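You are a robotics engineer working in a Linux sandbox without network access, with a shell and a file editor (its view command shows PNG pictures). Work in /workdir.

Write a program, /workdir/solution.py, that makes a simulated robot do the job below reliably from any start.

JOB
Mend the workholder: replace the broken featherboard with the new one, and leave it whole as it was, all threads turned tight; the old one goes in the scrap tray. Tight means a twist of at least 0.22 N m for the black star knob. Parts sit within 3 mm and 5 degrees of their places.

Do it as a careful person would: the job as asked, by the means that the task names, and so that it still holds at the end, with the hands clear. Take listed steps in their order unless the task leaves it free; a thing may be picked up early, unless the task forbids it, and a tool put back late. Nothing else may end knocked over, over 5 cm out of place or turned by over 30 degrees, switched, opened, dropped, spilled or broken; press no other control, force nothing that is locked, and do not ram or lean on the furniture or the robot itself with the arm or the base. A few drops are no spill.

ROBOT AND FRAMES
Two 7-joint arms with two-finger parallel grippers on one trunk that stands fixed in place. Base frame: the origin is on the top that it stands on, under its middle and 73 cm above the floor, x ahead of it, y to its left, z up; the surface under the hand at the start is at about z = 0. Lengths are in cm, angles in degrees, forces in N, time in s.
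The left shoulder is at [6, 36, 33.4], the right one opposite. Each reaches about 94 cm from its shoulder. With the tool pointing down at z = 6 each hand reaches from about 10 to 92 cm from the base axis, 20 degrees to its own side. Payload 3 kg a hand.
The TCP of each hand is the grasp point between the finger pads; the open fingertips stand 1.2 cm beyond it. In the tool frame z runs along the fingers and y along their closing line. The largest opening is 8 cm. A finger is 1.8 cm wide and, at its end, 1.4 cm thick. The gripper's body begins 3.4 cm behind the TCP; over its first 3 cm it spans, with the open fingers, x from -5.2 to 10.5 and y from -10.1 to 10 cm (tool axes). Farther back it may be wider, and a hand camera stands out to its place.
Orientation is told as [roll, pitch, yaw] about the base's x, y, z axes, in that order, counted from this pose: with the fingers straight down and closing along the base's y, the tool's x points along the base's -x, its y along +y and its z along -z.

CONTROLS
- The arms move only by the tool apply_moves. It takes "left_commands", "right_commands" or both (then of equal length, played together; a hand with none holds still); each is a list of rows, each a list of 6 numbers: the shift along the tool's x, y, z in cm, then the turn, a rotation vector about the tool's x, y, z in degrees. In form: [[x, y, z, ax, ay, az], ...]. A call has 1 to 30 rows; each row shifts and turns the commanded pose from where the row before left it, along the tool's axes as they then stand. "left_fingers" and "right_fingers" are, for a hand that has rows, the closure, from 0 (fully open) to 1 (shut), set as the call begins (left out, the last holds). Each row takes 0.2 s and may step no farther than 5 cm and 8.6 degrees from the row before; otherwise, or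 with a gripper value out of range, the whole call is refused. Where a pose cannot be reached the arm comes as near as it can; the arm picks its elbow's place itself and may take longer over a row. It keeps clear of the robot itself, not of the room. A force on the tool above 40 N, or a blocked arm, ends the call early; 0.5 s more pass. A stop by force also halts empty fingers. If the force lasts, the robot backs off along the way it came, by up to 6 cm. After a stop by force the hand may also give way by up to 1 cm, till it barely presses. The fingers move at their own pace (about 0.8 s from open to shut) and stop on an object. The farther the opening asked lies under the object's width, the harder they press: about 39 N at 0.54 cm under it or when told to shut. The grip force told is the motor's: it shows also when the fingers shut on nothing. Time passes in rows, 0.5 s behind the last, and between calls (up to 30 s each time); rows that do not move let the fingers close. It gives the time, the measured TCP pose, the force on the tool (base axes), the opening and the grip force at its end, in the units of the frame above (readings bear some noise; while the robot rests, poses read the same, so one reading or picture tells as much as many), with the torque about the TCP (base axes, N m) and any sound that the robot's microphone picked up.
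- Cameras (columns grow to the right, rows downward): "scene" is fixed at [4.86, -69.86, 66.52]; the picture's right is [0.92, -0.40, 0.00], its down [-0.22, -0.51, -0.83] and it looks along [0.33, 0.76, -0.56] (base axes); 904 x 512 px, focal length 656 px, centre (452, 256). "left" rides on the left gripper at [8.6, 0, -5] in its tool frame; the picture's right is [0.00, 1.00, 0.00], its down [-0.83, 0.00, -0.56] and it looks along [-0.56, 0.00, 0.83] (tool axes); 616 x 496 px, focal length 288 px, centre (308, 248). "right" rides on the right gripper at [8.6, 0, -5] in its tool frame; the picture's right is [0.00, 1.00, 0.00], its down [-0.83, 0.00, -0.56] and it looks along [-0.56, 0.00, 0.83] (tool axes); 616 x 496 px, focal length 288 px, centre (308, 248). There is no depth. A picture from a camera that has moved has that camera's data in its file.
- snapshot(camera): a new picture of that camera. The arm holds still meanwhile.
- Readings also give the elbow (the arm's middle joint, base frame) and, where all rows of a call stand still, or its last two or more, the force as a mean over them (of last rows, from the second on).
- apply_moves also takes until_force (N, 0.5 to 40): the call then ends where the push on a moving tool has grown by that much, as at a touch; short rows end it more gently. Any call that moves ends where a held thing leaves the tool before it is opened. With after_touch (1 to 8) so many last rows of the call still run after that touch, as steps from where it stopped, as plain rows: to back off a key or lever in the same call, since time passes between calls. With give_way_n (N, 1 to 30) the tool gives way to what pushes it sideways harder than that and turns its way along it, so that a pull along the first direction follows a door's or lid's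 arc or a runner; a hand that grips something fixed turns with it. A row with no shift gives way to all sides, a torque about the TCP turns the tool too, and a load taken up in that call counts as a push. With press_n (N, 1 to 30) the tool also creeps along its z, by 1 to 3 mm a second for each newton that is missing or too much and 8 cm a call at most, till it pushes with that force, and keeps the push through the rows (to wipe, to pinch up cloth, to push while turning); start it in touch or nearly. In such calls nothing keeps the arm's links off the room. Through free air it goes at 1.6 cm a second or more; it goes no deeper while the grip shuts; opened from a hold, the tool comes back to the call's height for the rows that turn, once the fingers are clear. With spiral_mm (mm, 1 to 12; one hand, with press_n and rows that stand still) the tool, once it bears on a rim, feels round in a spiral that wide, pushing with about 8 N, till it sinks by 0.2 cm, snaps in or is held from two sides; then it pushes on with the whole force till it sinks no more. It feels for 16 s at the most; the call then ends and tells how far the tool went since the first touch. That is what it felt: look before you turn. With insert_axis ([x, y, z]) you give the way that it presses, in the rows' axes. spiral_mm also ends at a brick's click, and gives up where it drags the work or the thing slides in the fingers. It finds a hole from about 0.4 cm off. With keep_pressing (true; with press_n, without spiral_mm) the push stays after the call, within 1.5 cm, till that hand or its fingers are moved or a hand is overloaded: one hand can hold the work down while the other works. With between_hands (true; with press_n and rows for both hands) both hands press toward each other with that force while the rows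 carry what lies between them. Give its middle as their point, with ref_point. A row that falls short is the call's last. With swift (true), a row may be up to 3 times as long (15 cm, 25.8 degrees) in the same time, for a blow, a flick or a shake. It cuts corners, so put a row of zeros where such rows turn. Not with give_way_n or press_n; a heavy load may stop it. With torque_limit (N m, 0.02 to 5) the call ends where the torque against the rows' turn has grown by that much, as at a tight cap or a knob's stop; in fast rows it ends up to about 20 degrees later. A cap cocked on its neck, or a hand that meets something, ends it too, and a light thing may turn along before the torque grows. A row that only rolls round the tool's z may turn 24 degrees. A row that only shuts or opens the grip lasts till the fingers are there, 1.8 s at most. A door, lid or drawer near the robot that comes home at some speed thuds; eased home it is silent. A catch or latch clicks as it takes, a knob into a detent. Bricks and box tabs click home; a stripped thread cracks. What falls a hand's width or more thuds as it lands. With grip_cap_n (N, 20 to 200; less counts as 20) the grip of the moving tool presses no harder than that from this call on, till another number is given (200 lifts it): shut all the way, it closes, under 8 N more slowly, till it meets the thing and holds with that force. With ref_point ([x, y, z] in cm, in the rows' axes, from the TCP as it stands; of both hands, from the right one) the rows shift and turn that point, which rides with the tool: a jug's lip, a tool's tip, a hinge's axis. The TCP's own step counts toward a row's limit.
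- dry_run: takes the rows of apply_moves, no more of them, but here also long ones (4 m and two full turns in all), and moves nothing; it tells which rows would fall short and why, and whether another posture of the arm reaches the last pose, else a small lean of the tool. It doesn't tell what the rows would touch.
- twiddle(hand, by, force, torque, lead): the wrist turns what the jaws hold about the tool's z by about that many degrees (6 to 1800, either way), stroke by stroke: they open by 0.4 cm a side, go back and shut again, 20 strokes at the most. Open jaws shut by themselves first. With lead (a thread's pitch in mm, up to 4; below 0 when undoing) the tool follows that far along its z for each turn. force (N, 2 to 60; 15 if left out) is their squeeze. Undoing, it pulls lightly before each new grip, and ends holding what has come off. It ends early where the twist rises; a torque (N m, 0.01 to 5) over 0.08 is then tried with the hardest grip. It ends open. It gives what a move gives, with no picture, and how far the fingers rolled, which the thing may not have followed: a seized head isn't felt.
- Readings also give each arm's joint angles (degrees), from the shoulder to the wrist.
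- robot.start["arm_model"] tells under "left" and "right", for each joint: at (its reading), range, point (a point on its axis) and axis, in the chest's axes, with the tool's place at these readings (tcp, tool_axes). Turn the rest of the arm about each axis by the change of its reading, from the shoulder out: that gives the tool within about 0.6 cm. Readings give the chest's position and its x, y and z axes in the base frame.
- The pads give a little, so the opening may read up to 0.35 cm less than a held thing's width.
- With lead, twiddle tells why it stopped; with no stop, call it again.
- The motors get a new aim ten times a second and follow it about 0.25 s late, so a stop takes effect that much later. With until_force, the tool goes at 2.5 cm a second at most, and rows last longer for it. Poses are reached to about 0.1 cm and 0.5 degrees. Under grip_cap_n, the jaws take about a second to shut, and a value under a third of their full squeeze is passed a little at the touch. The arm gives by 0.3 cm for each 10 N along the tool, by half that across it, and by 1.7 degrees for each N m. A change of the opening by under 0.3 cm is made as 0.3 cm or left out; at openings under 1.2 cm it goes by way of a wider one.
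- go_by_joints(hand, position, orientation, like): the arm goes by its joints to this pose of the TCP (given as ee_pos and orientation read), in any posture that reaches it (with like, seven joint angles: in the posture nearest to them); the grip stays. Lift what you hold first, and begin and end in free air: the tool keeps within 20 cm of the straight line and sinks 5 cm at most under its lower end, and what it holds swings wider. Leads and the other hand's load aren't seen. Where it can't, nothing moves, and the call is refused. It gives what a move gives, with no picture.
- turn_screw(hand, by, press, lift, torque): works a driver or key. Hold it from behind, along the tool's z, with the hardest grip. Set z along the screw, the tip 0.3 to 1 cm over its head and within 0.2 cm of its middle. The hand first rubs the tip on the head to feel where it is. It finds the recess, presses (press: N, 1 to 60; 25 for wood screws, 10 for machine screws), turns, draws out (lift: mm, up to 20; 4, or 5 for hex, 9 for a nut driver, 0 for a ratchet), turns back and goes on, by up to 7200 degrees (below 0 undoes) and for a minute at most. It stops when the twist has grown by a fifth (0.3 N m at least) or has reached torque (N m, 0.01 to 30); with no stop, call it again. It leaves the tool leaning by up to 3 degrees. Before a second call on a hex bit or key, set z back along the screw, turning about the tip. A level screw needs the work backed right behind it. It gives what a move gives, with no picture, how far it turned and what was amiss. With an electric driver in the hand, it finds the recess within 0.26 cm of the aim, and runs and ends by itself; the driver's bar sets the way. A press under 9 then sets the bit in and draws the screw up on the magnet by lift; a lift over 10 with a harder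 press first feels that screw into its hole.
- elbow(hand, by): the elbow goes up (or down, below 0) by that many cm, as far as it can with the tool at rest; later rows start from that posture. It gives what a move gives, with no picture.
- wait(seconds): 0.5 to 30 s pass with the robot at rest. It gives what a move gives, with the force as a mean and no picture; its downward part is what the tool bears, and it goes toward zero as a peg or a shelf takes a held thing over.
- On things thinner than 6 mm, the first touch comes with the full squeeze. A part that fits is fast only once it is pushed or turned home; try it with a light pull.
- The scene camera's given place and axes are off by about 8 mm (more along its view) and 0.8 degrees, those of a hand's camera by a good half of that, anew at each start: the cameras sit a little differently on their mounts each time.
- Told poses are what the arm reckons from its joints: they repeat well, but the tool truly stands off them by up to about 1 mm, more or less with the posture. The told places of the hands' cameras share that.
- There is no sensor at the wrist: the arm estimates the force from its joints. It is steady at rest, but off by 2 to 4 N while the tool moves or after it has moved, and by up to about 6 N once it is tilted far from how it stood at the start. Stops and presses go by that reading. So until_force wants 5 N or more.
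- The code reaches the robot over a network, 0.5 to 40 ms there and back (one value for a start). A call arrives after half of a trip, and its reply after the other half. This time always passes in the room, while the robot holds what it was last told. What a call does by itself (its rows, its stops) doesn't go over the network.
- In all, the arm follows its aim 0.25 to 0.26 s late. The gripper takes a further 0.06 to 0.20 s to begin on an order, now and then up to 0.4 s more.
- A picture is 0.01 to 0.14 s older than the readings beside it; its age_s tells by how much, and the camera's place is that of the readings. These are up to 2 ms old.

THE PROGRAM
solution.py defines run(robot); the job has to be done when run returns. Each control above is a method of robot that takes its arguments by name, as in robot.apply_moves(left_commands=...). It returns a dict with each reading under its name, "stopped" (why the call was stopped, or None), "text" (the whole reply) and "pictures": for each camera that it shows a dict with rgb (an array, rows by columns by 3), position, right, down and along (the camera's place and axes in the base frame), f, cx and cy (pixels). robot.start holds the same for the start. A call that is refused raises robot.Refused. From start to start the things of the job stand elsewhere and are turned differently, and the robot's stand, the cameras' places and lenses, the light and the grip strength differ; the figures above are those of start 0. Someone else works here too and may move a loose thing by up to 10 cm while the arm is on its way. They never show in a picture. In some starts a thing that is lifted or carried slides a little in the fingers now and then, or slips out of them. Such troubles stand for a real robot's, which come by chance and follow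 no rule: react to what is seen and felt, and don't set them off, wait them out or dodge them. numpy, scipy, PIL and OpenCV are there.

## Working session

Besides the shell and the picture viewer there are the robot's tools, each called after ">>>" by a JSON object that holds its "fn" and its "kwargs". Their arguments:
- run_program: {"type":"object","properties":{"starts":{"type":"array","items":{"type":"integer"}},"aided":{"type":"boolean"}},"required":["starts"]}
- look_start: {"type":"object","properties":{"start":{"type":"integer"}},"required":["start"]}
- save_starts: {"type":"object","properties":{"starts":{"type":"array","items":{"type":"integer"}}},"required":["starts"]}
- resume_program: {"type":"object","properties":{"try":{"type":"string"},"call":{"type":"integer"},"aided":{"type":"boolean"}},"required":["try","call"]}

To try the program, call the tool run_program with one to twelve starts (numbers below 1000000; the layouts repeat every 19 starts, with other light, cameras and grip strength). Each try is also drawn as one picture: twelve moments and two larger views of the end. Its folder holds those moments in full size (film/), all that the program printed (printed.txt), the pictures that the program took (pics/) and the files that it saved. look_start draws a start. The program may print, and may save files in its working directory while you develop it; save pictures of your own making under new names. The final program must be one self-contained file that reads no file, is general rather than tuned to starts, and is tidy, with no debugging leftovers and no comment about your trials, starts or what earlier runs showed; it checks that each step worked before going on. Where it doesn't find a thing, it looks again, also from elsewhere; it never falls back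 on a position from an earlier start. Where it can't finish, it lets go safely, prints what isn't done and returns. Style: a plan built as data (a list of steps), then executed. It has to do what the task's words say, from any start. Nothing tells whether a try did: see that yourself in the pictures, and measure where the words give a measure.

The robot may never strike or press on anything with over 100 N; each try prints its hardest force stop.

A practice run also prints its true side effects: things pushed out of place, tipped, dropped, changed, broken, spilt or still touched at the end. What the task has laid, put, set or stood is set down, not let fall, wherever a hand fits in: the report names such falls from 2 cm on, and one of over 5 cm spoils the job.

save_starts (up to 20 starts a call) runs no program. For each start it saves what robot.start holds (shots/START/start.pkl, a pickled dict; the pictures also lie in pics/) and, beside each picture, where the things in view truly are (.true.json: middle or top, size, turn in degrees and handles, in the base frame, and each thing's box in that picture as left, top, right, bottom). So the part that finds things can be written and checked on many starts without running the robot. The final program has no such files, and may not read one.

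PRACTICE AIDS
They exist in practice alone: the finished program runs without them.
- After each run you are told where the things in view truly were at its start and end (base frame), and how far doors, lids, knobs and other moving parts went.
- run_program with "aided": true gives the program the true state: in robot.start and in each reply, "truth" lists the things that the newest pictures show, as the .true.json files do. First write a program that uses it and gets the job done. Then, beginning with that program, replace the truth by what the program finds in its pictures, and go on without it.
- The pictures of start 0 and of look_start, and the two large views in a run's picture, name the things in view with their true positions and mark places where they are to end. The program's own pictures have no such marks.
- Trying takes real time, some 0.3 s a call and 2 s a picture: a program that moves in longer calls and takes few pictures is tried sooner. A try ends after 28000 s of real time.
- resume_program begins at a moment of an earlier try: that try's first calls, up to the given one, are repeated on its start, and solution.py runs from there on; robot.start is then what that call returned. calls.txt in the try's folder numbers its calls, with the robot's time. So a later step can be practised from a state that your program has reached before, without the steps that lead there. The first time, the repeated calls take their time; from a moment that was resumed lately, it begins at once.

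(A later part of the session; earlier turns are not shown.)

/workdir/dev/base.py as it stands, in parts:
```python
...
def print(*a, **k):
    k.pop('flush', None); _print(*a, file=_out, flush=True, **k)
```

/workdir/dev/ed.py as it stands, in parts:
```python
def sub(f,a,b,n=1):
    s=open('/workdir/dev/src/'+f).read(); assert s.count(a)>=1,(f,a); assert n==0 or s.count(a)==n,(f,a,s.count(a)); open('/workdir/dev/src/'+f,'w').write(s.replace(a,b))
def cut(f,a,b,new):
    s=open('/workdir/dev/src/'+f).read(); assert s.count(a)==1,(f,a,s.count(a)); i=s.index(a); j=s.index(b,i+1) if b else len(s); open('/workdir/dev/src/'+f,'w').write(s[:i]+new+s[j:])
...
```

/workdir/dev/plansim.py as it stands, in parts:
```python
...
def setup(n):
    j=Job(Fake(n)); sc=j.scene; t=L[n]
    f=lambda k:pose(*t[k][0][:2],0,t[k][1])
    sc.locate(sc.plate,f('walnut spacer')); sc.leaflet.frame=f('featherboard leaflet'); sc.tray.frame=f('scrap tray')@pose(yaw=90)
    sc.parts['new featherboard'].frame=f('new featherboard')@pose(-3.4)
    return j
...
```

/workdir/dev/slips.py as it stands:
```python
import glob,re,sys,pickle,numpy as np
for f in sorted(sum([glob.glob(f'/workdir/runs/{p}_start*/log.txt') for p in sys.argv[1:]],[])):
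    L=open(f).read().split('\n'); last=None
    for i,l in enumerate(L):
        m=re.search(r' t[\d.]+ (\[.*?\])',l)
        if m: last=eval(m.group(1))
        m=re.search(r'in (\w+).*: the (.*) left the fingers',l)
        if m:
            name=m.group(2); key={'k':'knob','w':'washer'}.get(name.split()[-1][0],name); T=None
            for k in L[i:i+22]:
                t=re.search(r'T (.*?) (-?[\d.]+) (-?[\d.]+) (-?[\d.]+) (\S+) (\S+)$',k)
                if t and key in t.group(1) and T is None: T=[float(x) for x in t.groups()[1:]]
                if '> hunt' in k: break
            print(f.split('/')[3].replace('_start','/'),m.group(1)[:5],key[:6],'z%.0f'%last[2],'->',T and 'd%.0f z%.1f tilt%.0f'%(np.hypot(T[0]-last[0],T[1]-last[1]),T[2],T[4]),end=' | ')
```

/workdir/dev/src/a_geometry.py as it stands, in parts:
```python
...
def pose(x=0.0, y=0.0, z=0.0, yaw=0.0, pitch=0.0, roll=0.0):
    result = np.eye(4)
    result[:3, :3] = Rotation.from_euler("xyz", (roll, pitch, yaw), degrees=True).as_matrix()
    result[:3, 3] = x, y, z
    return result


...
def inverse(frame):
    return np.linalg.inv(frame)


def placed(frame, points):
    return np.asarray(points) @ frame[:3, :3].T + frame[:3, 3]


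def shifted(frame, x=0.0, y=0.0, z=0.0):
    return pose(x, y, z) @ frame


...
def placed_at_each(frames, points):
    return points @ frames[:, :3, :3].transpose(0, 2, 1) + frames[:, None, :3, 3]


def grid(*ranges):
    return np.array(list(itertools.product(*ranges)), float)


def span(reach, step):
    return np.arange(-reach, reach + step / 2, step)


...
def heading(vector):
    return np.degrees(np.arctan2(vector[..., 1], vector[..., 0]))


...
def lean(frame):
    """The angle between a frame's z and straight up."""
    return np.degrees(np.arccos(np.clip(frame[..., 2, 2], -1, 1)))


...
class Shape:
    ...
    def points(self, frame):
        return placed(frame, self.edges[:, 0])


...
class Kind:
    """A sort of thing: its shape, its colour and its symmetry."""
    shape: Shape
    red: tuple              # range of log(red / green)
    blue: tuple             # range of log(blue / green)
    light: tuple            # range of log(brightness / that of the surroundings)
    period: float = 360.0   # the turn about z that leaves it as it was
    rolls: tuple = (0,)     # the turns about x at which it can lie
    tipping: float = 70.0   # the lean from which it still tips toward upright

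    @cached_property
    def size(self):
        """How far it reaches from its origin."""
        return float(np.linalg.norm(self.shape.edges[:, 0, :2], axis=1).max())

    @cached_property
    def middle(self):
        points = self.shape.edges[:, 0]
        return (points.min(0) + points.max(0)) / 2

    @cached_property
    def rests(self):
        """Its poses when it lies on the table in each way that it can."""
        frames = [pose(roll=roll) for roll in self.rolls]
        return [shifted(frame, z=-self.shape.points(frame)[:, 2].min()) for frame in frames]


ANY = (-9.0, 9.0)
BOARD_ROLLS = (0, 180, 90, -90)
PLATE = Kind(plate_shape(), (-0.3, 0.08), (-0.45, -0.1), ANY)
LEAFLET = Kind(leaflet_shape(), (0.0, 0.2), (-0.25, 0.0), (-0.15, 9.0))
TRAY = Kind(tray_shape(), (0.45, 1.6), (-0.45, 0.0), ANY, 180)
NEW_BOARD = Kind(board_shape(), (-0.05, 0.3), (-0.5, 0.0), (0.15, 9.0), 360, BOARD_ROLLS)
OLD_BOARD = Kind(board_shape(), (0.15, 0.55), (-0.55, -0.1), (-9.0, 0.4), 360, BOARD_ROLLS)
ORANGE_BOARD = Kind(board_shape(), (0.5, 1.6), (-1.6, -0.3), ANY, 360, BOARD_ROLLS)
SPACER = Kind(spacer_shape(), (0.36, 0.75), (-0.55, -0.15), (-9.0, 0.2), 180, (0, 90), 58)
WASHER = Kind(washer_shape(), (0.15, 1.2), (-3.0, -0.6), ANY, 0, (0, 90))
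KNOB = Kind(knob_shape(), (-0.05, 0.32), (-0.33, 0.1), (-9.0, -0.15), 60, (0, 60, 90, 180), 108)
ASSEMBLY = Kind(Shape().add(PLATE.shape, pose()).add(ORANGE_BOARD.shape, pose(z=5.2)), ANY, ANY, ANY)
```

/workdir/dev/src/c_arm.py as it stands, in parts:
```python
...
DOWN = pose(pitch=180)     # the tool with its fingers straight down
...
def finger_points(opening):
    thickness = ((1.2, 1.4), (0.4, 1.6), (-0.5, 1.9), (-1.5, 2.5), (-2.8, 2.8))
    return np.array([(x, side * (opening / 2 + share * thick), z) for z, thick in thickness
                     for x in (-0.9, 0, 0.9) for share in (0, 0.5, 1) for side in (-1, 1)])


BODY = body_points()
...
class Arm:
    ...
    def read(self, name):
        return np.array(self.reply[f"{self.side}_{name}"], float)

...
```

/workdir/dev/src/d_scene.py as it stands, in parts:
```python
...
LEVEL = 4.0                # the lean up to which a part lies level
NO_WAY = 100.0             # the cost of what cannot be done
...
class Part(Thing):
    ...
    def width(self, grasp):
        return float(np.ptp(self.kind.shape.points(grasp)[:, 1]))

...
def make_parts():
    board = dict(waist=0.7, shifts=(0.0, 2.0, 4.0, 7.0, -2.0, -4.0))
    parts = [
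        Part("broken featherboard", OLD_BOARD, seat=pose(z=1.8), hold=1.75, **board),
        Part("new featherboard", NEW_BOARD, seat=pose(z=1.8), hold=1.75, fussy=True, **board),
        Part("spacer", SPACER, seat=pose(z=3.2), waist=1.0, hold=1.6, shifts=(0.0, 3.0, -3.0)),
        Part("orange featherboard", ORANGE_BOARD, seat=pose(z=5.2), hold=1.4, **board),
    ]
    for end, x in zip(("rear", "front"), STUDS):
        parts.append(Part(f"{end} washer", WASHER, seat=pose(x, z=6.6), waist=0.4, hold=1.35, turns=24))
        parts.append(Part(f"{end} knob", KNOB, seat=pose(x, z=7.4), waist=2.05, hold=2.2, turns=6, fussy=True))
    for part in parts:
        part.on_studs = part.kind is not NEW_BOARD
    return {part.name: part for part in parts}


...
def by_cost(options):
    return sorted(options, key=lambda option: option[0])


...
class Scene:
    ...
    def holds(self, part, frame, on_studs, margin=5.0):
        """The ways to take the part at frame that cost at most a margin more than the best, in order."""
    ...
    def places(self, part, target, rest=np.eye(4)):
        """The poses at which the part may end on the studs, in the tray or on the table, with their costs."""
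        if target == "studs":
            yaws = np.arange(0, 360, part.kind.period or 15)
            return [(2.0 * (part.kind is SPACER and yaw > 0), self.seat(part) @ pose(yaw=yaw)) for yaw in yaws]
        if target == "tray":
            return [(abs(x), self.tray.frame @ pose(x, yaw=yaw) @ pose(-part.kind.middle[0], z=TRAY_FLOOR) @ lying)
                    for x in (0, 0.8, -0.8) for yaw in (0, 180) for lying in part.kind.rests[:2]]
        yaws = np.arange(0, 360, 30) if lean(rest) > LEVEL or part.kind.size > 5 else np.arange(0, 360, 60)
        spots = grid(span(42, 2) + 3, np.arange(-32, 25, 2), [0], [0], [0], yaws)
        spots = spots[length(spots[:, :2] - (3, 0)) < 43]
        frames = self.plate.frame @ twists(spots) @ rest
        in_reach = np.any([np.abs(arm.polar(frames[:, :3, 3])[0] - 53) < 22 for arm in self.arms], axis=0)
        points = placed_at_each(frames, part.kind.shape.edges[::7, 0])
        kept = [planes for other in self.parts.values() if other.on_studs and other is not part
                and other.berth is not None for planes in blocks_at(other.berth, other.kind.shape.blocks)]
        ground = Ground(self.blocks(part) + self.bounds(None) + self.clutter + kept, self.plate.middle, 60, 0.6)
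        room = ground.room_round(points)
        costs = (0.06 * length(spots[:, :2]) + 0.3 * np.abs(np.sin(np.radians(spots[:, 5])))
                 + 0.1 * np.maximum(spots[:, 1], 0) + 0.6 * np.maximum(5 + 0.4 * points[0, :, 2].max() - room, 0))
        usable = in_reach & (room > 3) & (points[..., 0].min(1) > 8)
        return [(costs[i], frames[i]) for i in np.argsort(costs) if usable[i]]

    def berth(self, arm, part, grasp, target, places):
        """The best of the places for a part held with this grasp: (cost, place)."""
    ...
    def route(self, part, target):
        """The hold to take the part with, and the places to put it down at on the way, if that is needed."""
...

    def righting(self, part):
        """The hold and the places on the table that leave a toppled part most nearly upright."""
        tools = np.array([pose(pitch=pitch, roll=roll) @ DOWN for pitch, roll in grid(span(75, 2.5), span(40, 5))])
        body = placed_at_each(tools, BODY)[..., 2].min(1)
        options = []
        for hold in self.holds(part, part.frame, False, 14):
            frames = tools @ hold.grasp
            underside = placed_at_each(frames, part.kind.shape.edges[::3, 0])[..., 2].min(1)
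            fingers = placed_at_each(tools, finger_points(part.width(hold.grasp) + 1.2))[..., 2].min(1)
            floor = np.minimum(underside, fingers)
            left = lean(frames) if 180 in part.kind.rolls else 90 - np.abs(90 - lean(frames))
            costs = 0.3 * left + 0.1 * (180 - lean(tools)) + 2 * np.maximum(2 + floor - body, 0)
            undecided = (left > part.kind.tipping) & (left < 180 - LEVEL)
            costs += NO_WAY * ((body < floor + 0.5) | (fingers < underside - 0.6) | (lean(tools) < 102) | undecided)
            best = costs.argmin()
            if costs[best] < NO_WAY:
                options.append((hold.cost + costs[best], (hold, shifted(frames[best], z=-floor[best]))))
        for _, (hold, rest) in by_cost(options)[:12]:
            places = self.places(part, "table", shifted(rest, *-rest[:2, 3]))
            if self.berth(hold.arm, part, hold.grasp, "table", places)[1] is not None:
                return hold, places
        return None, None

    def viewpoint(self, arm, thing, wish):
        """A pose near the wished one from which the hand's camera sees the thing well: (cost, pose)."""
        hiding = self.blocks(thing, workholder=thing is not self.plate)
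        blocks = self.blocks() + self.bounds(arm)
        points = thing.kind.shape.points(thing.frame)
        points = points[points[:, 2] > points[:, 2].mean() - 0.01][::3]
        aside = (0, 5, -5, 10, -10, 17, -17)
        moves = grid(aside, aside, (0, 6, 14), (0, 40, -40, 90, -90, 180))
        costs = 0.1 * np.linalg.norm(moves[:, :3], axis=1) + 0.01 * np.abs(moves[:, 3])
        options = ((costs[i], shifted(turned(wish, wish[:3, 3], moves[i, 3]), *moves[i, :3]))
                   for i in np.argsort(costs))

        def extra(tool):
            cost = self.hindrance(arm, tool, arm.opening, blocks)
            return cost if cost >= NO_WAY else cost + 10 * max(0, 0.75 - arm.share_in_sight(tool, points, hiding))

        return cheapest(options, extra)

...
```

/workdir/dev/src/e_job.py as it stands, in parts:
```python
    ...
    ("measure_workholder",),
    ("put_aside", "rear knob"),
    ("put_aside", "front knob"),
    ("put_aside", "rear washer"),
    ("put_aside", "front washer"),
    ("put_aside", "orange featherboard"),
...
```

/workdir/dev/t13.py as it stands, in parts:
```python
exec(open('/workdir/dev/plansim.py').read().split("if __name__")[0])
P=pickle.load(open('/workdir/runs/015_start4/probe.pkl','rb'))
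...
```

```bash
cd /workdir; cat dev/src/b_vision.py; cat dev/plansim.py; cat dev/ov.sh dev/lg.sh dev/ed.py
```

```text
# ---------------------------------------------------------------- vision

DIRECTIONS = 8
SLACKS = np.array([0, 1, 2, 4, 7, 12])   # pixels by which an edge may be off
COARSE = 4                               # pixels in a cell of the depth map


class View:
    """A picture made ready for matching, with the place of its camera."""

    def __init__(self, picture, camera):
        self.camera = camera
        self.focal = picture["f"]
        self.centre = np.array([picture["cx"], picture["cy"]]) - 0.5
        rgb = picture["rgb"].astype(np.float32)
        self.height, self.width = rgb.shape[:2]
        self.image = cv2.GaussianBlur(rgb, (0, 0), 0.7)
        self.edges = self.edge_maps(np.log(rgb + 25))
        tones = np.log(cv2.GaussianBlur(rgb, (0, 0), 1.5) + 4)
        light = tones.mean(2)
        small = cv2.resize(light * 45, None, fx=0.25, fy=0.25, interpolation=cv2.INTER_AREA)
        around = cv2.resize(cv2.medianBlur(small.astype(np.uint8), 41), light.shape[::-1]) / 45
        self.tones = (tones[..., 0] - tones[..., 1], tones[..., 2] - tones[..., 1], light - around)
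        self.tints = {}
        self.veil([])

    @staticmethod
    def edge_maps(image):
        """How clearly an edge of each direction runs within each slack of each pixel."""
        y, x = np.mgrid[-6:7, -6:7].astype(np.float32)
        slopes = []
        for angle in np.arange(DIRECTIONS) * np.pi / DIRECTIONS:
            along = x * np.cos(angle) + y * np.sin(angle)
            across = y * np.cos(angle) - x * np.sin(angle)
            kernel = across * np.exp(-0.5 * (across ** 2 + (along / 2.2) ** 2))
            slope = cv2.filter2D(image, -1, (kernel / (kernel * across).sum()).astype(np.float32))
            slopes.append(np.sqrt((slope ** 2).sum(2)))
        slopes = np.array(slopes)
        strength = np.maximum(slopes - np.roll(slopes, DIRECTIONS // 2, 0), 0) ** 2
        maps = (255 * strength / (strength + 0.03 ** 2)).astype(np.uint8)
        discs = [cv2.getStructuringElement(cv2.MORPH_ELLIPSE, (2 * r + 1, 2 * r + 1)) for r in SLACKS]
        return np.array([[cv2.blur(cv2.dilate(m, disc), (r | 1, r | 1)) for m in maps]
                         for r, disc in zip(SLACKS, discs)])

    def tint(self, kind):
        """How well each pixel has the colour of a kind, from 0 to 1."""
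        if kind not in self.tints:
            fit = 1.0
            for tone, (low, high), soft in zip(self.tones, (kind.red, kind.blue, kind.light), (0.1, 0.15, 0.4)):
                fit = fit * np.clip(1 - np.maximum(low - tone, tone - high) / soft, 0, 1)
            self.tints[kind] = fit.astype(np.float32)
        return self.tints[kind]

    def veil(self, blocks):
        """Notes how far the camera sees before one of these blocks is in the way."""
        rows, columns = np.mgrid[0:self.height:COARSE, 0:self.width:COARSE] + (COARSE - 1) / 2
        rays = np.dstack([(columns - self.centre[0]) / self.focal,
                          (rows - self.centre[1]) / self.focal, np.ones(rows.shape)])
        depth = first_hit(rays, blocks_at(inverse(self.camera), blocks))
        self.depth = cv2.erode(depth.astype(np.float32), np.ones((3, 3), np.uint8))
        return self

    def pixels(self, x, y, z):
        """Column, row and visibility of points in the camera's axes."""
        scale = self.focal / np.maximum(z, 0.5)
        column, row = x * scale + self.centre[0], y * scale + self.centre[1]
        inside = (z > 0.5) & (column > 3) & (column < self.width - 4) & (row > 3) & (row < self.height - 4)
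        column, row = np.where(inside, column, 0), np.where(inside, row, 0)
        cell = self.depth[row.astype(int) // COARSE, column.astype(int) // COARSE]
        return column, row, inside & (z < cell + 0.3 + 0.04 * z)

    def project(self, poses, features):
        """Camera coordinates of each feature's point at each pose, and whether it faces the camera."""
        frames = (inverse(self.camera) @ poses).astype(np.float32)
        turn, shift = frames[:, :3, :3], frames[:, :3, 3:]
        points = features[:, 0].astype(np.float32)
        eye = -(turn * shift).sum(1)
        facing = False
        for normals in features[:, len(features[0]) // 2:].transpose(1, 0, 2):
            facing = facing | (eye @ normals.T > (normals * points).sum(1))
        return (turn @ points.T + shift).transpose(1, 0, 2), turn, facing

    def tint_sums(self, kind, poses):
        place, _, facing = self.project(poses, kind.shape.skin)
        column, row, seen = self.pixels(*place)
        seen &= facing
        fit = self.tint(kind)[(row + 0.5).astype(int), (column + 0.5).astype(int)]
        return np.array([(fit * seen).sum(1), seen.sum(1)])

    def edge_sums(self, edges, poses, slack):
        (x, y, z), turn, facing = self.project(poses, edges)
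        column, row, seen = self.pixels(x, y, z)
        seen &= facing
        dx, dy, dz = (turn @ edges[:, 1].T.astype(np.float32)).transpose(1, 0, 2)
        angle = np.arctan2(dy * z - y * dz, dx * z - x * dz)
        direction = np.rint(angle * (DIRECTIONS / np.pi)).astype(int) % DIRECTIONS
        wanted = slack * self.focal / max(float(np.median(z[:, 0])), 3.0)
        maps = self.edges[np.abs(SLACKS - wanted).argmin()]
        fit = maps[direction, (row + 0.5).astype(int), (column + 0.5).astype(int)]
        return np.array([(fit * seen).sum(1) / 255, seen.sum(1), facing.sum(1)])

    def share_seen(self, kind, frame):
        _, seen, facing = self.edge_sums(kind.shape.edges, frame[None], 0)[:, 0]
        return seen / max(facing, 1)

    def matches(self, edges, frame, reach):
        """The edges in view, each with the miss in pixels to the edge that the picture has near it.

        Gives their points in the camera's axes, the change of each miss with that
        point, the misses and their weights.
        """
        place, turn, facing = self.project(frame[None], edges)
        place = place[:, 0].T.astype(float)
        column, row, seen = self.pixels(*place.T)
        seen &= facing[0]
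        place, pixel = place[seen], np.c_[column, row][seen]
        if not len(place):
            return place, place, np.zeros(0), np.zeros(0)
        way = edges[seen, 1] @ turn[0].T
        along = unit(way[:, :2] * place[:, 2:] - place[:, :2] * way[:, 2:] + 1e-9)
        across = along[:, ::-1] * (1, -1)
        offsets = np.arange(-reach - 1, reach + 1.1, 0.5)
        profile = 0
        for side in (-1.5, 0, 1.5):
            line = (pixel + side * along)[:, None] + offsets[:, None] * across[:, None]
            profile = profile + cv2.remap(self.image, line.astype(np.float32), None, cv2.INTER_LINEAR,
                                          borderMode=cv2.BORDER_REPLICATE) / 3
        slope = np.linalg.norm(profile[:, 2:] - profile[:, :-2], axis=2)
        before, here, after = slope[:, :-2], slope[:, 1:-1], slope[:, 2:]
        contrast = (here / (profile.mean((1, 2))[:, None] + 40)) ** 2
        clear = contrast / (contrast + 0.05 ** 2)
        worth = clear * (here >= before) * (here >= after) * np.exp(-(offsets[2:-2] / reach) ** 2)
        pick = np.arange(len(place)), worth.argmax(1)
        bend = np.minimum(before[pick] - 2 * here[pick] + after[pick], -1e-6)
        miss = offsets[2:-2][pick[1]] + 0.25 * np.clip((before[pick] - after[pick]) / bend, -1, 1)
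        lever = np.c_[across, -(across * place[:, :2]).sum(1) / place[:, 2]] * self.focal / place[:, 2:]
        return place, lever, miss, clear[pick] * (worth[pick] > 0)


def nudged(poses, steps):
    """Poses shifted along the outer axes and turned about their own origins."""
    moves = twists(steps)
    result = moves @ poses
    result[..., :3, 3] = poses[..., :3, 3] + moves[..., :3, 3]
    return result


def in_batches(function, poses):
    return np.concatenate([function(poses[i:i + 4000]) for i in range(0, len(poses), 4000)], axis=-1)


def tint_match(views, kind, poses):
    fit, seen = sum(in_batches(lambda some: view.tint_sums(kind, some), poses) for view in views)
    return fit / np.maximum(seen, 2)


def edge_match(views, kind, poses, slack=0.0, stride=1):
    """The share of a kind's edges that the views bear out; little counts of what is mostly hidden."""
    edges = kind.shape.edges[::stride]
    sums = [in_batches(lambda some: view.edge_sums(edges, some, slack), poses) for view in views]
    fit, seen, facing = sum(sums)
    return fit / np.maximum(seen, 0.55 * facing / len(views) + 1)


def rating(views, kind, poses, slack=0.0, stride=1, colour=1.0):
    """How well the views bear out each pose, from 0 to 1; colour is the share that a wrong colour takes off."""
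    tint = tint_match(views, kind, poses) if colour else 1.0
    return edge_match(views, kind, poses, slack, stride) * (1 - colour * (1 - np.sqrt(np.minimum(tint / 0.8, 1))))


def refine(views, shape, frame, freedom, reaches=(4, 3, 2, 2), mount_freedom=None):
    """Fits a pose to the edges; with mount_freedom also the place of the camera on its hand.

    A freedom tells how far each of three shifts and three turns may be off.
    Gives the pose and the camera's correction, which the views have taken on.
    """
    limits = np.r_[freedom, np.zeros(6) if mount_freedom is None else mount_freedom] + 1e-5
    total, correction = np.zeros(12), np.eye(4)
    for reach in reaches:
        levers, misses, weights = [], [], []
        for view in views:
            place, lever, miss, weight = view.matches(shape.edges, frame, reach)
            outer = lever @ view.camera[:3, :3].T
            arm = placed(view.camera, place) - frame[:3, 3]
            levers.append(np.c_[outer, np.radians(np.cross(arm, outer)),
                                -lever, -np.radians(np.cross(place, lever))])
            misses.append(miss)
            weights.append(weight)
        levers, misses, weights = np.vstack(levers), np.concatenate(misses), np.concatenate(weights)
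        step = np.zeros(12)
        for tolerance in (reach, reach / 2, reach / 3, reach / 4):
            trust = weights / (1 + ((misses - levers @ step) / tolerance) ** 2)
            step = np.linalg.solve((levers.T * trust) @ levers + np.diag(limits ** -2),
                                   (levers.T * trust) @ misses - total / limits ** 2)
        total += step
        frame = nudged(frame, step[:6])
        if mount_freedom is not None:
            correction = correction @ twists(step[6:])
            for view in views:
                view.camera = view.camera @ twists(step[6:])
    return frame, correction


def best_distinct(poses, scores, size, cell, count):
    """The best poses, only one of each bunch."""
    order = np.argsort(-scores)[:30 * count]
    best = poses[order]
    keys = np.rint(np.c_[best[:, :3, 3], size * best[:, :3, 0], size * best[:, :3, 2]] / cell)
    first = np.sort(np.unique(keys, axis=0, return_index=True)[1])
    return best[first[:count]]


def search(views, kind, guesses, spread, freedom, colour=1.0, reaches=(4, 3, 2, 2)):
    """The best pose within spread (three shifts, three turns) of any guess, and its rating."""
    spread, slack = np.array(spread, float), max(spread[:3])
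    if colour == 1:
        tints = tint_match(views, kind, guesses)
        guesses = guesses[np.argsort(-tints)[:min(max((tints > 0.3).sum(), 1), 60000)]]
    chance = np.random.default_rng(0)
    poses = guesses
    for count, stride in ((300, 3), (100, 2), (40, 1), (6, 1)):
        scores = rating(views, kind, poses, slack, stride, colour)
        poses = best_distinct(poses, scores, kind.size, 2.5 * slack + 0.2, count)
        if count > 6:
            steps = chance.uniform(-1, 1, (len(poses), 30, 6)) * spread
            steps[:, 0] = 0
            poses = nudged(np.repeat(poses, 30, axis=0), steps.reshape(-1, 6))
            spread, slack = spread * 0.55, slack * 0.5
    poses = np.array([refine(views, kind.shape, frame, freedom, reaches)[0] for frame in poses])
    scores = rating(views, kind, poses, colour=colour)
    return poses[scores.argmax()], float(scores.max())


def around(frame, x, y, z, about_x, about_y, about_z):
    """The poses on a grid of shifts and turns round a pose."""
    steps = grid(x, y, z, about_x, about_y, about_z)
    return nudged(np.tile(frame, (len(steps), 1, 1)), steps)


def colour_near(views, kind, points):
    """How much of a kind's colour shows round each point; a hidden point counts for little."""
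    total = np.zeros(len(points))
    for view in views:
        place = placed(inverse(view.camera), points).T
        column, row, seen = view.pixels(*place)
        width = int(np.clip(kind.size * view.focal / np.median(np.abs(place[2])), 3, 151))
        near = cv2.blur(view.tint(kind), (width, width))[row.astype(int), column.astype(int)]
        total += near * np.where(seen, 1, 0.4 * (column > 0))
    return total


def elsewhere(poses, kind, places):
    """The poses at which a thing's middle is at none of these places."""
    middles = placed_at_each(poses, kind.middle[None])
    return poses[(length(middles - np.reshape(places, (-1, 3))) > 2.2).all(1)]


def lying_about(views, kind, centre, radius, but=(), rests=(np.eye(4),)):
    """The best pose of a thing that rests on the table within radius of centre, and its rating."""
    step = float(np.clip(radius / 20, 0.3, 0.25 + kind.size / 12))
    turn = min(np.degrees(1.6 * step / kind.size), 20.0)
    spots = disc(centre, radius, step)
    guesses = []
    for rest in rests:
        period = kind.period if abs(rest[2, 2]) > 0.99 else 360.0
        yaws = np.linspace(0, period, max(int(period / turn), 1), endpoint=False)
        colour = colour_near(views, kind, spots + (0, 0, placed(rest, kind.shape.skin[:, 0])[:, 2].mean()))
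        best = np.argsort(-colour)[:600000 // len(yaws) // len(rests)]
        near = spots[best[colour[best] > 0.12]]
        frames = np.tile([pose(yaw=yaw) @ rest for yaw in yaws], (len(near), 1, 1, 1))
        frames[..., :3, 3] += near[:, None]
        guesses.append(frames.reshape(-1, 4, 4))
    guesses = elsewhere(np.concatenate(guesses), kind, but)
    if not len(guesses):
        return pose(*centre[:2]), 0.0
    spread = (0.6 * step, 0.6 * step, 0, 0, 0, 0.6 * turn)
    return search(views, kind, guesses, spread, (1, 1, 0, 0, 0, 5))


def fallen(views, kind, ground, centre, radius, but=()):
    """The best pose of a thing that lies or leans anyhow within radius of centre, and its rating."""
    step = 0.4 + kind.size / 16
    turn = min(np.degrees(2 * step / kind.size), 15.0)
    spots = disc(centre, radius, step)
    colour = colour_near(views, kind, spots + np.outer(ground.under(spots) + 1, (0, 0, 1)))
    spots = spots[np.argsort(-colour)[:int(150 + 30 * kind.size)]]
    points = kind.shape.edges[::len(kind.shape.edges) // 45, 0]
    leanings = grid((0, 7, -7, 15, -15, 25, -25), (0, 14, -14, 30, -30))
    guesses = []
    for roll in kind.rolls:
        leaning = np.array([pose(pitch=pitch, roll=roll + aside) for pitch, aside in leanings]) @ pose(*-kind.middle)
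        for yaw in np.arange(0, 360, turn):
            frames = pose(yaw=yaw) @ leaning
            heights = ground.lift_for(placed_at_each(frames, points) + spots[:, None, None])
            spot, way = np.nonzero(heights < heights.min(1, keepdims=True) + 0.05 + 0.03 * kind.size)
            frames = frames[way]
            frames[:, :3, 3] += np.c_[spots[spot, :2], heights[spot, way]]
            guesses.append(frames)
    spread = (0.6 * step, 0.6 * step, 0.2, 0.25 * turn, 0.25 * turn, 0.6 * turn)
    guesses = elsewhere(np.concatenate(guesses), kind, but)
    frame, score = search(views, kind, guesses, spread, (1, 1, 1, 8, 8, 8), reaches=(6, 4, 3, 2, 2))
    level = pose(*frame[:2, 3], 0, heading(frame[:, 0]))
    level = shifted(level, z=ground.lift_for(placed(level, points * (0.8, 0.8, 1))))
    level = refine(views, kind.shape, level, (1, 1, 0, 0, 0, 5))[0]
    as_good = rating(views, kind, level[None])[0]
    return (level, float(as_good)) if as_good > score - 0.07 else (frame, score)
import glob,sys,pickle,re,time,ast
exec(''.join(open(f).read() for f in sorted(glob.glob('/workdir/dev/src/[a-e]_*.py'))))
np.set_printoptions(precision=1,suppress=True,linewidth=220)
L=pickle.load(open('/workdir/dev/lay.pkl','rb')); L[16]['scrap tray']=([27,18,0],-90)
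class Fake:
    Refused=RuntimeError
    def __init__(s,n): s.start=pickle.load(open(f'/workdir/shots/{n}/start.pkl','rb'))
def setup(n):
    j=Job(Fake(n)); sc=j.scene; t=L[n]
    f=lambda k:pose(*t[k][0][:2],0,t[k][1])
    sc.locate(sc.plate,f('walnut spacer')); sc.leaflet.frame=f('featherboard leaflet'); sc.tray.frame=f('scrap tray')@pose(yaw=90)
    sc.parts['new featherboard'].frame=f('new featherboard')@pose(-3.4)
    return j
def drawmap(sc,marks=()):
    im=np.full((330,260,3),255,'u1'); P=lambda p:(np.c_[(p[:,0]+15)*2.4,(80-p[:,1])*2.4]).astype('i4')
    for t in [sc.plate,sc.leaflet,sc.tray,*sc.parts.values()]:
        if t.frame is None or t.on_studs: continue
        pts=t.kind.shape.points(t.frame) if t is not sc.leaflet else placed(t.frame,at_height(rectangle(-21,21,-9.6,9.6),0))
        col={'o':(0,140,255),'n':(0,200,200),'s':(0,0,160),'w':(0,120,0)}.get(t.name[0],(0,0,0))
        cv2.polylines(im,[cv2.convexHull(P(pts))],True,col)
    for c,r in (((0,0),7),((6,36),9),((6,-36),9)): cv2.polylines(im,[P(circle(r,*c))],True,(128,128,128))
    cv2.polylines(im,[P(placed(sc.plate.frame,at_height(rectangle(-58,80,-46,39),0)))],True,(255,0,0))
    return im
def sim(n):
    j=setup(n); sc=j.scene; out=[]; t0=time.process_time(); im=None
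    holds=[sc.holds(p,p.frame,True) for p in sc.parts.values() if p.on_studs]
    costs=[sum(min([h.cost for h in s if h.arm is a],default=NO_WAY) for s in holds) for a in j.arms]
    a=j.arms[int(np.argmin(costs))]; a.calibrated=True; sc.measurer=a
    sc.reserve([p for p in sc.parts.values() if p.on_studs and p.kind is not OLD_BOARD])
    for step in PLAN:
        if step[0] not in('put_aside','scrap','fit','screw_on'): continue
        if step[0]=='scrap': im=drawmap(sc)
        p=sc.parts[step[1]]; target={'put_aside':'table','scrap':'tray'}.get(step[0],'studs')
        for _ in range(4):
            hold,stop=sc.route(p,target)
            if hold is None: out.append(f'{p.name[:8]}:FAIL'); print(n,*out); return drawmap(sc)
            hold.arm.calibrated=True
            if p.on_studs or target=='studs' and not stop: sc.measurer=hold.arm
            p.on_studs=False; hold.arm.part=p
            c,pl=sc.berth(hold.arm,p,hold.grasp,'table' if stop else target,stop or sc.places(p,target)); hold.arm.part=None
            p.frame=pl; out.append(f"{''.join(w[0] for w in p.name.split())}:{hold.arm.side[0].upper()}{hold.cost:.0f}+{c:.0f}{'>' if stop else ''}")
            if not stop: p.on_studs=target=='studs'; break
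    print(n,*out,'cpu %.0f'%(time.process_time()-t0),flush=True); return im
if __name__=='__main__':
    ns=[int(a) for a in sys.argv[1:]] or range(19)
    ims=[]
    for n in ns:
        im=sim(n); cv2.putText(im,str(n),(5,20),0,.7,(0,0,0)); ims.append(im)
    while len(ims)%7 and len(ims)>7: ims.append(ims[0]*0+255)
    cv2.imwrite('/workdir/m.png',np.vstack([np.hstack(ims[i:i+7]) for i in range(0,len(ims),7)]))
#!/bin/bash
# ov.sh RUNNUMBER : troubles of every start
for d in /workdir/runs/$1_start*; do echo "--- ${d##*/} $(grep -E '^ +#' $d/log.txt | tail -1 | grep -oE '#[0-9]+')"; awk '/^ +#[0-9]+/ {c=$1} /^==/ {s=$3" "$4" "$5} /!!|Traceback|Error/ {sub(/!! TROUBLE in /,""); print "  " c, "[" s "]", $0}' $d/log.txt | sed 's/featherboard/fb/g' | cut -c1-170 | head -${N:-8}; done
#!/bin/bash
# lg.sh RUN FROM TO : compact log between call numbers
awk -v a=$2 -v b=$3 '{ if (match($0,/^ +#[0-9]+/)) { n=substr($0,RSTART,RLENGTH); gsub(/[ #]/,"",n); c=n+0 } if (c>=a && c<=b) print }' /workdir/runs/$1/log.txt | sed -E "s/^ +//; s/apply_m //; s/'commands': //; s/[{}',]//g; s/\.0([] ])/\1/g; s/ q \[[^]]*\]/${Q:+&}/; s/STOP stopped in row ([0-9]+) \([a-z]+ hand\):/STOP r\1/; s/the force on the tool changed by as much.*/touch/; s/until_force/uf/; s/ cpu [0-9.]+//; s/ Mz -?0\.[0-2][0-9]?//; s/featherboard/fb/g" | cut -c1-${W:-170}
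def sub(f,a,b,n=1):
    s=open('/workdir/dev/src/'+f).read(); assert s.count(a)>=1,(f,a); assert n==0 or s.count(a)==n,(f,a,s.count(a)); open('/workdir/dev/src/'+f,'w').write(s.replace(a,b))
def cut(f,a,b,new):
    s=open('/workdir/dev/src/'+f).read(); assert s.count(a)==1,(f,a,s.count(a)); i=s.index(a); j=s.index(b,i+1) if b else len(s); open('/workdir/dev/src/'+f,'w').write(s[:i]+new+s[j:])
A,B,C,D,E='a_geometry.py','b_vision.py','c_arm.py','d_scene.py','e_job.py'
```

```bash
cd /workdir; cp -r dev/src dev/src_v4; cat > dev/e8.py <<'EOF'
exec(open('/workdir/dev/ed.py').read())
sub(A,'''    tipping: float = 70.0   # the lean from which it still tips toward upright
''','''    tips: tuple = (75,)     # the leans at which it tips from one way of lying to the next
''')
sub(A,'''BOARD_ROLLS = (0, 180, 90, -90)
''','''BOARD_WAYS = (360, (0, 180, 90, -90), (75, 105))
''')
sub(A,'360, BOARD_ROLLS)','*BOARD_WAYS)',3)
sub(A,'(0, 90), 58)','(0, 90), (63,))')
sub(A,'(0, 60, 90, 180), 108)','(0, 60, 90, 180), (33, 80, 119))')
sub(D,'0.6 * np.maximum(5 + 0.4 * points[0, :, 2].max() - room, 0))','0.6 * np.maximum(5 + 7 * (lean(rest) > LEVEL) - room, 0))')
cut(D,'    def righting(self, part):','    def viewpoint(','''    def righting(self, part):
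        """The hold and the places on the table that leave a toppled part most nearly upright."""
        kind = part.kind
        tools = np.array([pose(pitch=pitch, roll=roll) @ DOWN for pitch, roll in grid(span(75, 2.5), span(40, 5))])
        tools = tools[lean(tools) > 102]
        body = placed_at_each(tools, BODY)[..., 2].min(1)
        options = []
        for hold in self.holds(part, part.frame, False, 20):
            frames = tools @ hold.grasp
            underside = placed_at_each(frames, kind.shape.edges[::3, 0])[..., 2].min(1)
            fingers = placed_at_each(tools, finger_points(part.width(hold.grasp) + 1.2))[..., 2].min(1)
            floor = np.minimum(underside, fingers)
            left = lean(frames) if 180 in kind.rolls else 90 - np.abs(90 - lean(frames))
            stage = np.searchsorted(kind.tips, left + 8)
            costs = (20 * stage + 0.15 * np.abs(left - np.unique(np.abs(kind.rolls))[stage])
                     + 2.5 * (placed_at_each(frames, kind.middle[None])[:, 0, 2] - floor)
                     + 0.05 * (180 - lean(tools)) + 2 * np.maximum(2 + floor - body, 0))
            costs += NO_WAY * ((body < floor + 0.5) | (fingers < underside - 0.6))
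            for level in np.unique(stage[costs < NO_WAY]):
                best = np.where(stage == level, costs, NO_WAY).argmin()
                options.append((hold.cost + costs[best], (level, hold, shifted(frames[best], z=-floor[best]))))
        failures = np.zeros(len(kind.rolls))
        for _, (level, hold, rest) in by_cost(options):
            if failures[level] < 10:
                places = self.places(part, "table", shifted(rest, *-rest[:2, 3]))
                if self.berth(hold.arm, part, hold.grasp, "table", places)[1] is not None:
                    return hold, places
                failures[level] += 1
        return None, None

''')
EOF
python3 dev/e8.py; cat > dev/t14.py <<'EOF'
exec(open('/workdir/dev/plansim.py').read().split("if __name__")[0])
rng=np.random.default_rng(int(sys.argv[1]))
def parked(n):
    j=setup(n); sc=j.scene
    for a in j.arms: a.calibrated=True
    for nm in ("rear knob","front knob","rear washer","front washer","orange featherboard","spacer"):
        p=sc.parts[nm]; p.on_studs=False; p.frame=sc.places(p,'table')[0][1]
    return j
for n in map(int,sys.argv[2:]):
  for nm,roll in (("orange featherboard",180),("orange featherboard",90),("rear knob",180),("rear knob",90),("rear knob",60),("spacer",90),("rear washer",90)):
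    j=parked(n); sc=j.scene; p=sc.parts[nm]; k=p.kind; rest=k.rests[k.rolls.index(roll)]
    pl=sc.places(p,'table',rest); p.frame=pl[rng.integers(min(len(pl),1500))][1]
    t=time.process_time(); out=[]
    for it in range(5):
        h,st=sc.route(p,'studs')
        if h is None: out.append('NONE %s'%p.frame[:2,3]); break
        c,place=sc.berth(h.arm,p,h.grasp,'table',st)
        left=lean(place) if 180 in k.rolls else 90-abs(90-lean(place))
        out.append('%s%.0f+%.0f p%.0f r%.0f z%.0f ->%.0f'%(h.arm.side[0],h.cost,c,180-lean(p.frame@inverse(h.grasp)),180-lean(place@inverse(h.grasp)),(place@inverse(h.grasp))[2,3],left))
        r=np.unique(np.abs(k.rolls))[np.searchsorted(k.tips,left)]
        if r==0: break
        yaw=heading(place[:,2])+90 if r<180 else heading(place[:,0])
        p.frame=pose(*place[:2,3],0,yaw)@k.rests[k.rolls.index(r)]
    print(n,nm[:8],roll,' | '.join(out),'cpu %.0f'%(time.process_time()-t),flush=True)
EOF
export OMP_NUM_THREADS=1 OPENBLAS_NUM_THREADS=1; (timeout 500 python3 dev/t14.py 1 0 2 > /tmp/a.txt 2>&1 &  timeout 500 python3 dev/t14.py 1 4 7 > /tmp/b.txt 2>&1; wait); cat /tmp/a.txt /tmp/b.txt; python3 dev/slips.py 016 | cut -c1-150 | head -20
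```

```text
0 orange f 180 r2+2 p0 r0 z1 ->180 | l2+2 p0 r0 z1 ->180 | l2+2 p0 r0 z1 ->180 | l2+2 p0 r0 z1 ->180 | l2+2 p0 r0 z1 ->180 cpu 13
0 orange f 90 NONE [12.5 -1.5] cpu 1
0 rear kno 180 l7+6 p15 r55 z3 ->110 | r5+4 p15 r52 z2 ->23 cpu 8
0 rear kno 90 r6+4 p15 r52 z2 ->23 cpu 4
0 rear kno 60 l5+2 p15 r40 z2 ->5 cpu 1
0 spacer 90 r4+5 p0 r35 z3 ->55 cpu 5
0 rear was 90 l4+2 p15 r37 z2 ->38 cpu 1
2 orange f 180 l3+5 p0 r0 z1 ->180 | r2+5 p0 r0 z1 ->180 | r2+5 p0 r0 z1 ->180 | r2+5 p0 r0 z1 ->180 | r2+5 p0 r0 z1 ->180 cpu 16
2 orange f 90 l7+6 p0 r30 z3 ->60 cpu 2
2 rear kno 180 r7+6 p15 r55 z3 ->110 | r5+6 p15 r52 z2 ->23 cpu 4
2 rear kno 90 l5+7 p15 r52 z2 ->23 cpu 1
2 rear kno 60 r5+4 p15 r40 z2 ->5 cpu 0
2 spacer 90 r3+8 p0 r35 z3 ->55 cpu 3
2 rear was 90 r4+4 p15 r37 z2 ->38 cpu 1
4 orange f 180 r2+8 p0 r0 z1 ->180 | l3+6 p0 r0 z1 ->180 | l3+6 p0 r0 z1 ->180 | l3+6 p0 r0 z1 ->180 | l3+6 p0 r0 z1 ->180 cpu 8
4 orange f 90 r5+10 p0 r30 z3 ->60 cpu 2
4 rear kno 180 l7+10 p15 r55 z3 ->110 | r8+9 p15 r52 z2 ->23 cpu 4
4 rear kno 90 l13+8 p30 r20 z3 ->100 | r8+9 p15 r52 z2 ->23 cpu 4
4 rear kno 60 r8+9 p15 r52 z2 ->23 cpu 2
4 spacer 90 NONE [31.9 -7.1] cpu 1
4 rear was 90 NONE [ 20.6 -29.7] cpu 0
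7 orange f 180 r4+3 p0 r0 z1 ->180 | l2+3 p0 r0 z1 ->180 | l2+3 p0 r0 z1 ->180 | l2+3 p0 r0 z1 ->180 | l2+3 p0 r0 z1 ->180 cpu 11
7 orange f 90 r3+3 p0 r30 z3 ->60 cpu 3
7 rear kno 180 r7+7 p15 r55 z3 ->110 | r5+6 p15 r52 z2 ->23 cpu 5
7 rear kno 90 l8+6 p15 r52 z3 ->23 cpu 2
7 rear kno 60 l7+4 p15 r20 z2 ->25 cpu 1
7 spacer 90 l3+7 p0 r35 z3 ->55 cpu 3
7 rear was 90 r1+4 p0 r37 z2 ->52 cpu 1
016/1 sight broken z15 -> d9 z1.8 tilt167 | 016/1 unloa broken z5 -> d5 z0.7 tilt180 | 016/12 take spacer z11 -> None | 016/12 take washer z8 -> d1 z0
```

```bash
cd /workdir; cat > dev/t15.py <<'EOF'
exec(open('/workdir/dev/t14.py').read().split("for n in map")[0])
n=0; j=parked(n); sc=j.scene; p=sc.parts["orange featherboard"]; k=p.kind; rest=k.rests[1]
pl=sc.places(p,'table',rest); p.frame=pl[0][1]; print(p.frame[:3,3],heading(p.frame[:,0]))
tools = np.array([pose(pitch=pitch, roll=roll) @ DOWN for pitch, roll in grid(span(90, 2.5), [0])])
body = placed_at_each(tools, BODY)[..., 2].min(1)
for hold in sc.holds(p,p.frame,False,20):
    T=p.frame@inverse(hold.grasp); sl=180-lean(T)
    if sl<20: continue
    frames = tools @ hold.grasp
    floor = placed_at_each(frames, k.shape.edges[::3, 0])[..., 2].min(1)
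    ok=body>floor+.5; left=np.where(ok,lean(frames),999); i=left.argmin()
    print(hold.arm.side[0],'%.0f slant %.0f camup %d'%(hold.cost,sl,T[2,0]>0),inverse(hold.grasp)[:3,3],'left %.0f tool %.0f z %.1f mid %.1f'%(left[i],180-lean(tools[i]),-floor[i],placed(frames[i],k.middle)[2]-floor[i]))
EOF
python3 dev/t15.py 1 | sort -k12 -n | awk '!s[$6 $7 $8 $4 $5]++' | head -40
```

```text
[ 40.5 -29.5   1.4] -89.99999999999999
r 10 slant 30 camup 1 [-0.8  0.  -0.8] left 60 tool 90 z 11.7 mid 8.8
r 10 slant 30 camup 1 [-1.3 -0.  -0.5] left 108 tool 42 z 5.5 mid 9.6
r 10 slant 30 camup 1 [-2.7  0.  -0.5] left 60 tool 90 z 13.4 mid 8.8
r 10 slant 30 camup 1 [-4.7  0.  -0.5] left 60 tool 90 z 15.2 mid 8.8
r 11 slant 30 camup 1 [-1.2 -0.  -0.8] left 105 tool 45 z 5.7 mid 9.7
r 11 slant 30 camup 1 [-2.8  0.  -0.8] left 60 tool 90 z 13.4 mid 8.8
r 11 slant 30 camup 1 [-3.3 -0.  -0.5] left 118 tool 32 z 3.7 mid 9.1
r 12 slant 30 camup 1 [-3.1 -0.  -0.8] left 115 tool 35 z 4.0 mid 9.2
r 12 slant 30 camup 1 [-4.8  0.  -0.8] left 60 tool 90 z 15.2 mid 8.8
r 13 slant 45 camup 1 [-1.   0.  -0.3] left 52 tool 82 z 11.0 mid 8.1
r 14 slant 45 camup 1 [-1.2  0.  -0.5] left 52 tool 82 z 11.0 mid 8.1
r 14 slant 45 camup 1 [-3.   0.  -0.3] left 45 tool 90 z 11.2 mid 7.4
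r 14 slant 45 camup 1 [-3.2  0.  -0.5] left 45 tool 90 z 11.2 mid 7.4
r 15 slant 45 camup 1 [-5.   0.  -0.3] left 45 tool 90 z 12.6 mid 7.4
r 15 slant 45 camup 1 [-5.2  0.  -0.5] left 45 tool 90 z 12.6 mid 7.4
r 9 slant 30 camup 1 [-0.7  0.  -0.5] left 60 tool 90 z 11.7 mid 8.8
r 15 slant 45 camup 1 [ 8.  -0.  -0.3] left 50 tool 85 z 10.9 mid 8.0
r 16 slant 45 camup 1 [ 8.2 -0.  -0.5] left 50 tool 85 z 10.9 mid 8.0
r 11 slant 30 camup 1 [ 7.7 -0.  -0.5] left 60 tool 90 z 12.0 mid 8.9
r 12 slant 30 camup 1 [ 7.8 -0.  -0.8] left 60 tool 90 z 12.0 mid 8.9
r 10 slant 30 camup 1 [ 1.3  0.  -0.5] left 68 tool 82 z 10.7 mid 9.3
r 11 slant 30 camup 1 [ 1.2  0.  -0.8] left 68 tool 82 z 10.7 mid 9.3
r 10 slant 30 camup 1 [ 4.7 -0.  -0.5] left 70 tool 80 z 10.3 mid 9.5
r 11 slant 30 camup 1 [ 4.8 -0.  -0.8] left 70 tool 80 z 10.4 mid 9.5
r 12 slant 30 camup 1 [ 3.1  0.  -0.8] left 78 tool 73 z 9.5 mid 9.6
r 10 slant 30 camup 1 [ 3.3  0.  -0.5] left 80 tool 70 z 9.5 mid 9.7
r 10 slant 30 camup 1 [ 2.7 -0.  -0.5] left 83 tool 68 z 9.0 mid 9.9
r 11 slant 30 camup 1 [ 2.8 -0.  -0.8] left 83 tool 68 z 9.2 mid 9.9
r 10 slant 30 camup 1 [ 0.8 -0.  -0.8] left 95 tool 55 z 7.5 mid 9.9
r 9 slant 30 camup 1 [ 0.7 -0.  -0.5] left 95 tool 55 z 7.3 mid 9.9
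r 12 slant 30 camup 1 [ 6.3  0.  -0.5] left 97 tool 53 z 7.0 mid 9.7
r 13 slant 30 camup 1 [ 6.2  0.  -0.8] left 97 tool 53 z 7.2 mid 9.7
```

```bash
cd /workdir; cat > dev/e9.py <<'EOF'
exec(open('/workdir/dev/ed.py').read())
cut(D,'            costs = (20 * stage','            for level in np.unique','''            height = placed_at_each(frames, kind.middle[None])[:, 0, 2] - floor
            costs = (30 * stage + 0.15 * np.abs(left - np.unique(np.abs(kind.rolls))[stage]) + height
                     + 0.05 * (180 - lean(tools)) + 2 * np.maximum(2 + floor - body, 0))
            costs += NO_WAY * ((body < floor + 0.5) | (fingers < underside - 0.6) | ((stage > 0) & (height > 4)))
''')
EOF
python3 dev/e9.py; sed -i 's/for nm,roll in (("orange featherboard",180),.*$/for nm,roll in eval(os.environ.get("CASES","(('"'"'orange featherboard'"'"',180),)*2")):/; 1a import os' dev/t14.py
export OMP_NUM_THREADS=1 OPENBLAS_NUM_THREADS=1; (timeout 500 python3 dev/t14.py 1 0 2 3 > /tmp/a.txt 2>&1 &  timeout 500 python3 dev/t14.py 1 4 7 12 > /tmp/b.txt 2>&1; wait); cat /tmp/a.txt /tmp/b.txt
```

```text
0 orange f 180 r16+2 p45 r78 z13 ->58 cpu 2
0 orange f 180 l3+2 p0 r0 z1 ->180 | l14+3 p45 r76 z12 ->59 cpu 5
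2 orange f 180 r8+5 p0 r0 z1 ->180 | r2+5 p0 r0 z1 ->180 | r2+5 p0 r0 z1 ->180 | r2+5 p0 r0 z1 ->180 | r2+5 p0 r0 z1 ->180 cpu 13
2 orange f 180 l13+6 p45 r76 z12 ->59 cpu 3
3 orange f 180 r17+4 p45 r78 z12 ->58 cpu 2
3 orange f 180 r13+5 p45 r76 z12 ->59 cpu 2
4 orange f 180 r2+8 p0 r0 z1 ->180 | l3+6 p0 r0 z1 ->180 | l3+6 p0 r0 z1 ->180 | l3+6 p0 r0 z1 ->180 | l3+6 p0 r0 z1 ->180 cpu 9
4 orange f 180 NONE [ 17.7 -24.1] cpu 1
7 orange f 180 l15+3 p45 r78 z12 ->58 cpu 4
7 orange f 180 l3+3 p0 r0 z1 ->180 | l13+3 p45 r76 z12 ->59 cpu 5
12 orange f 180 r15+2 p45 r78 z12 ->58 cpu 2
12 orange f 180 r13+3 p45 r76 z12 ->59 cpu 2
```

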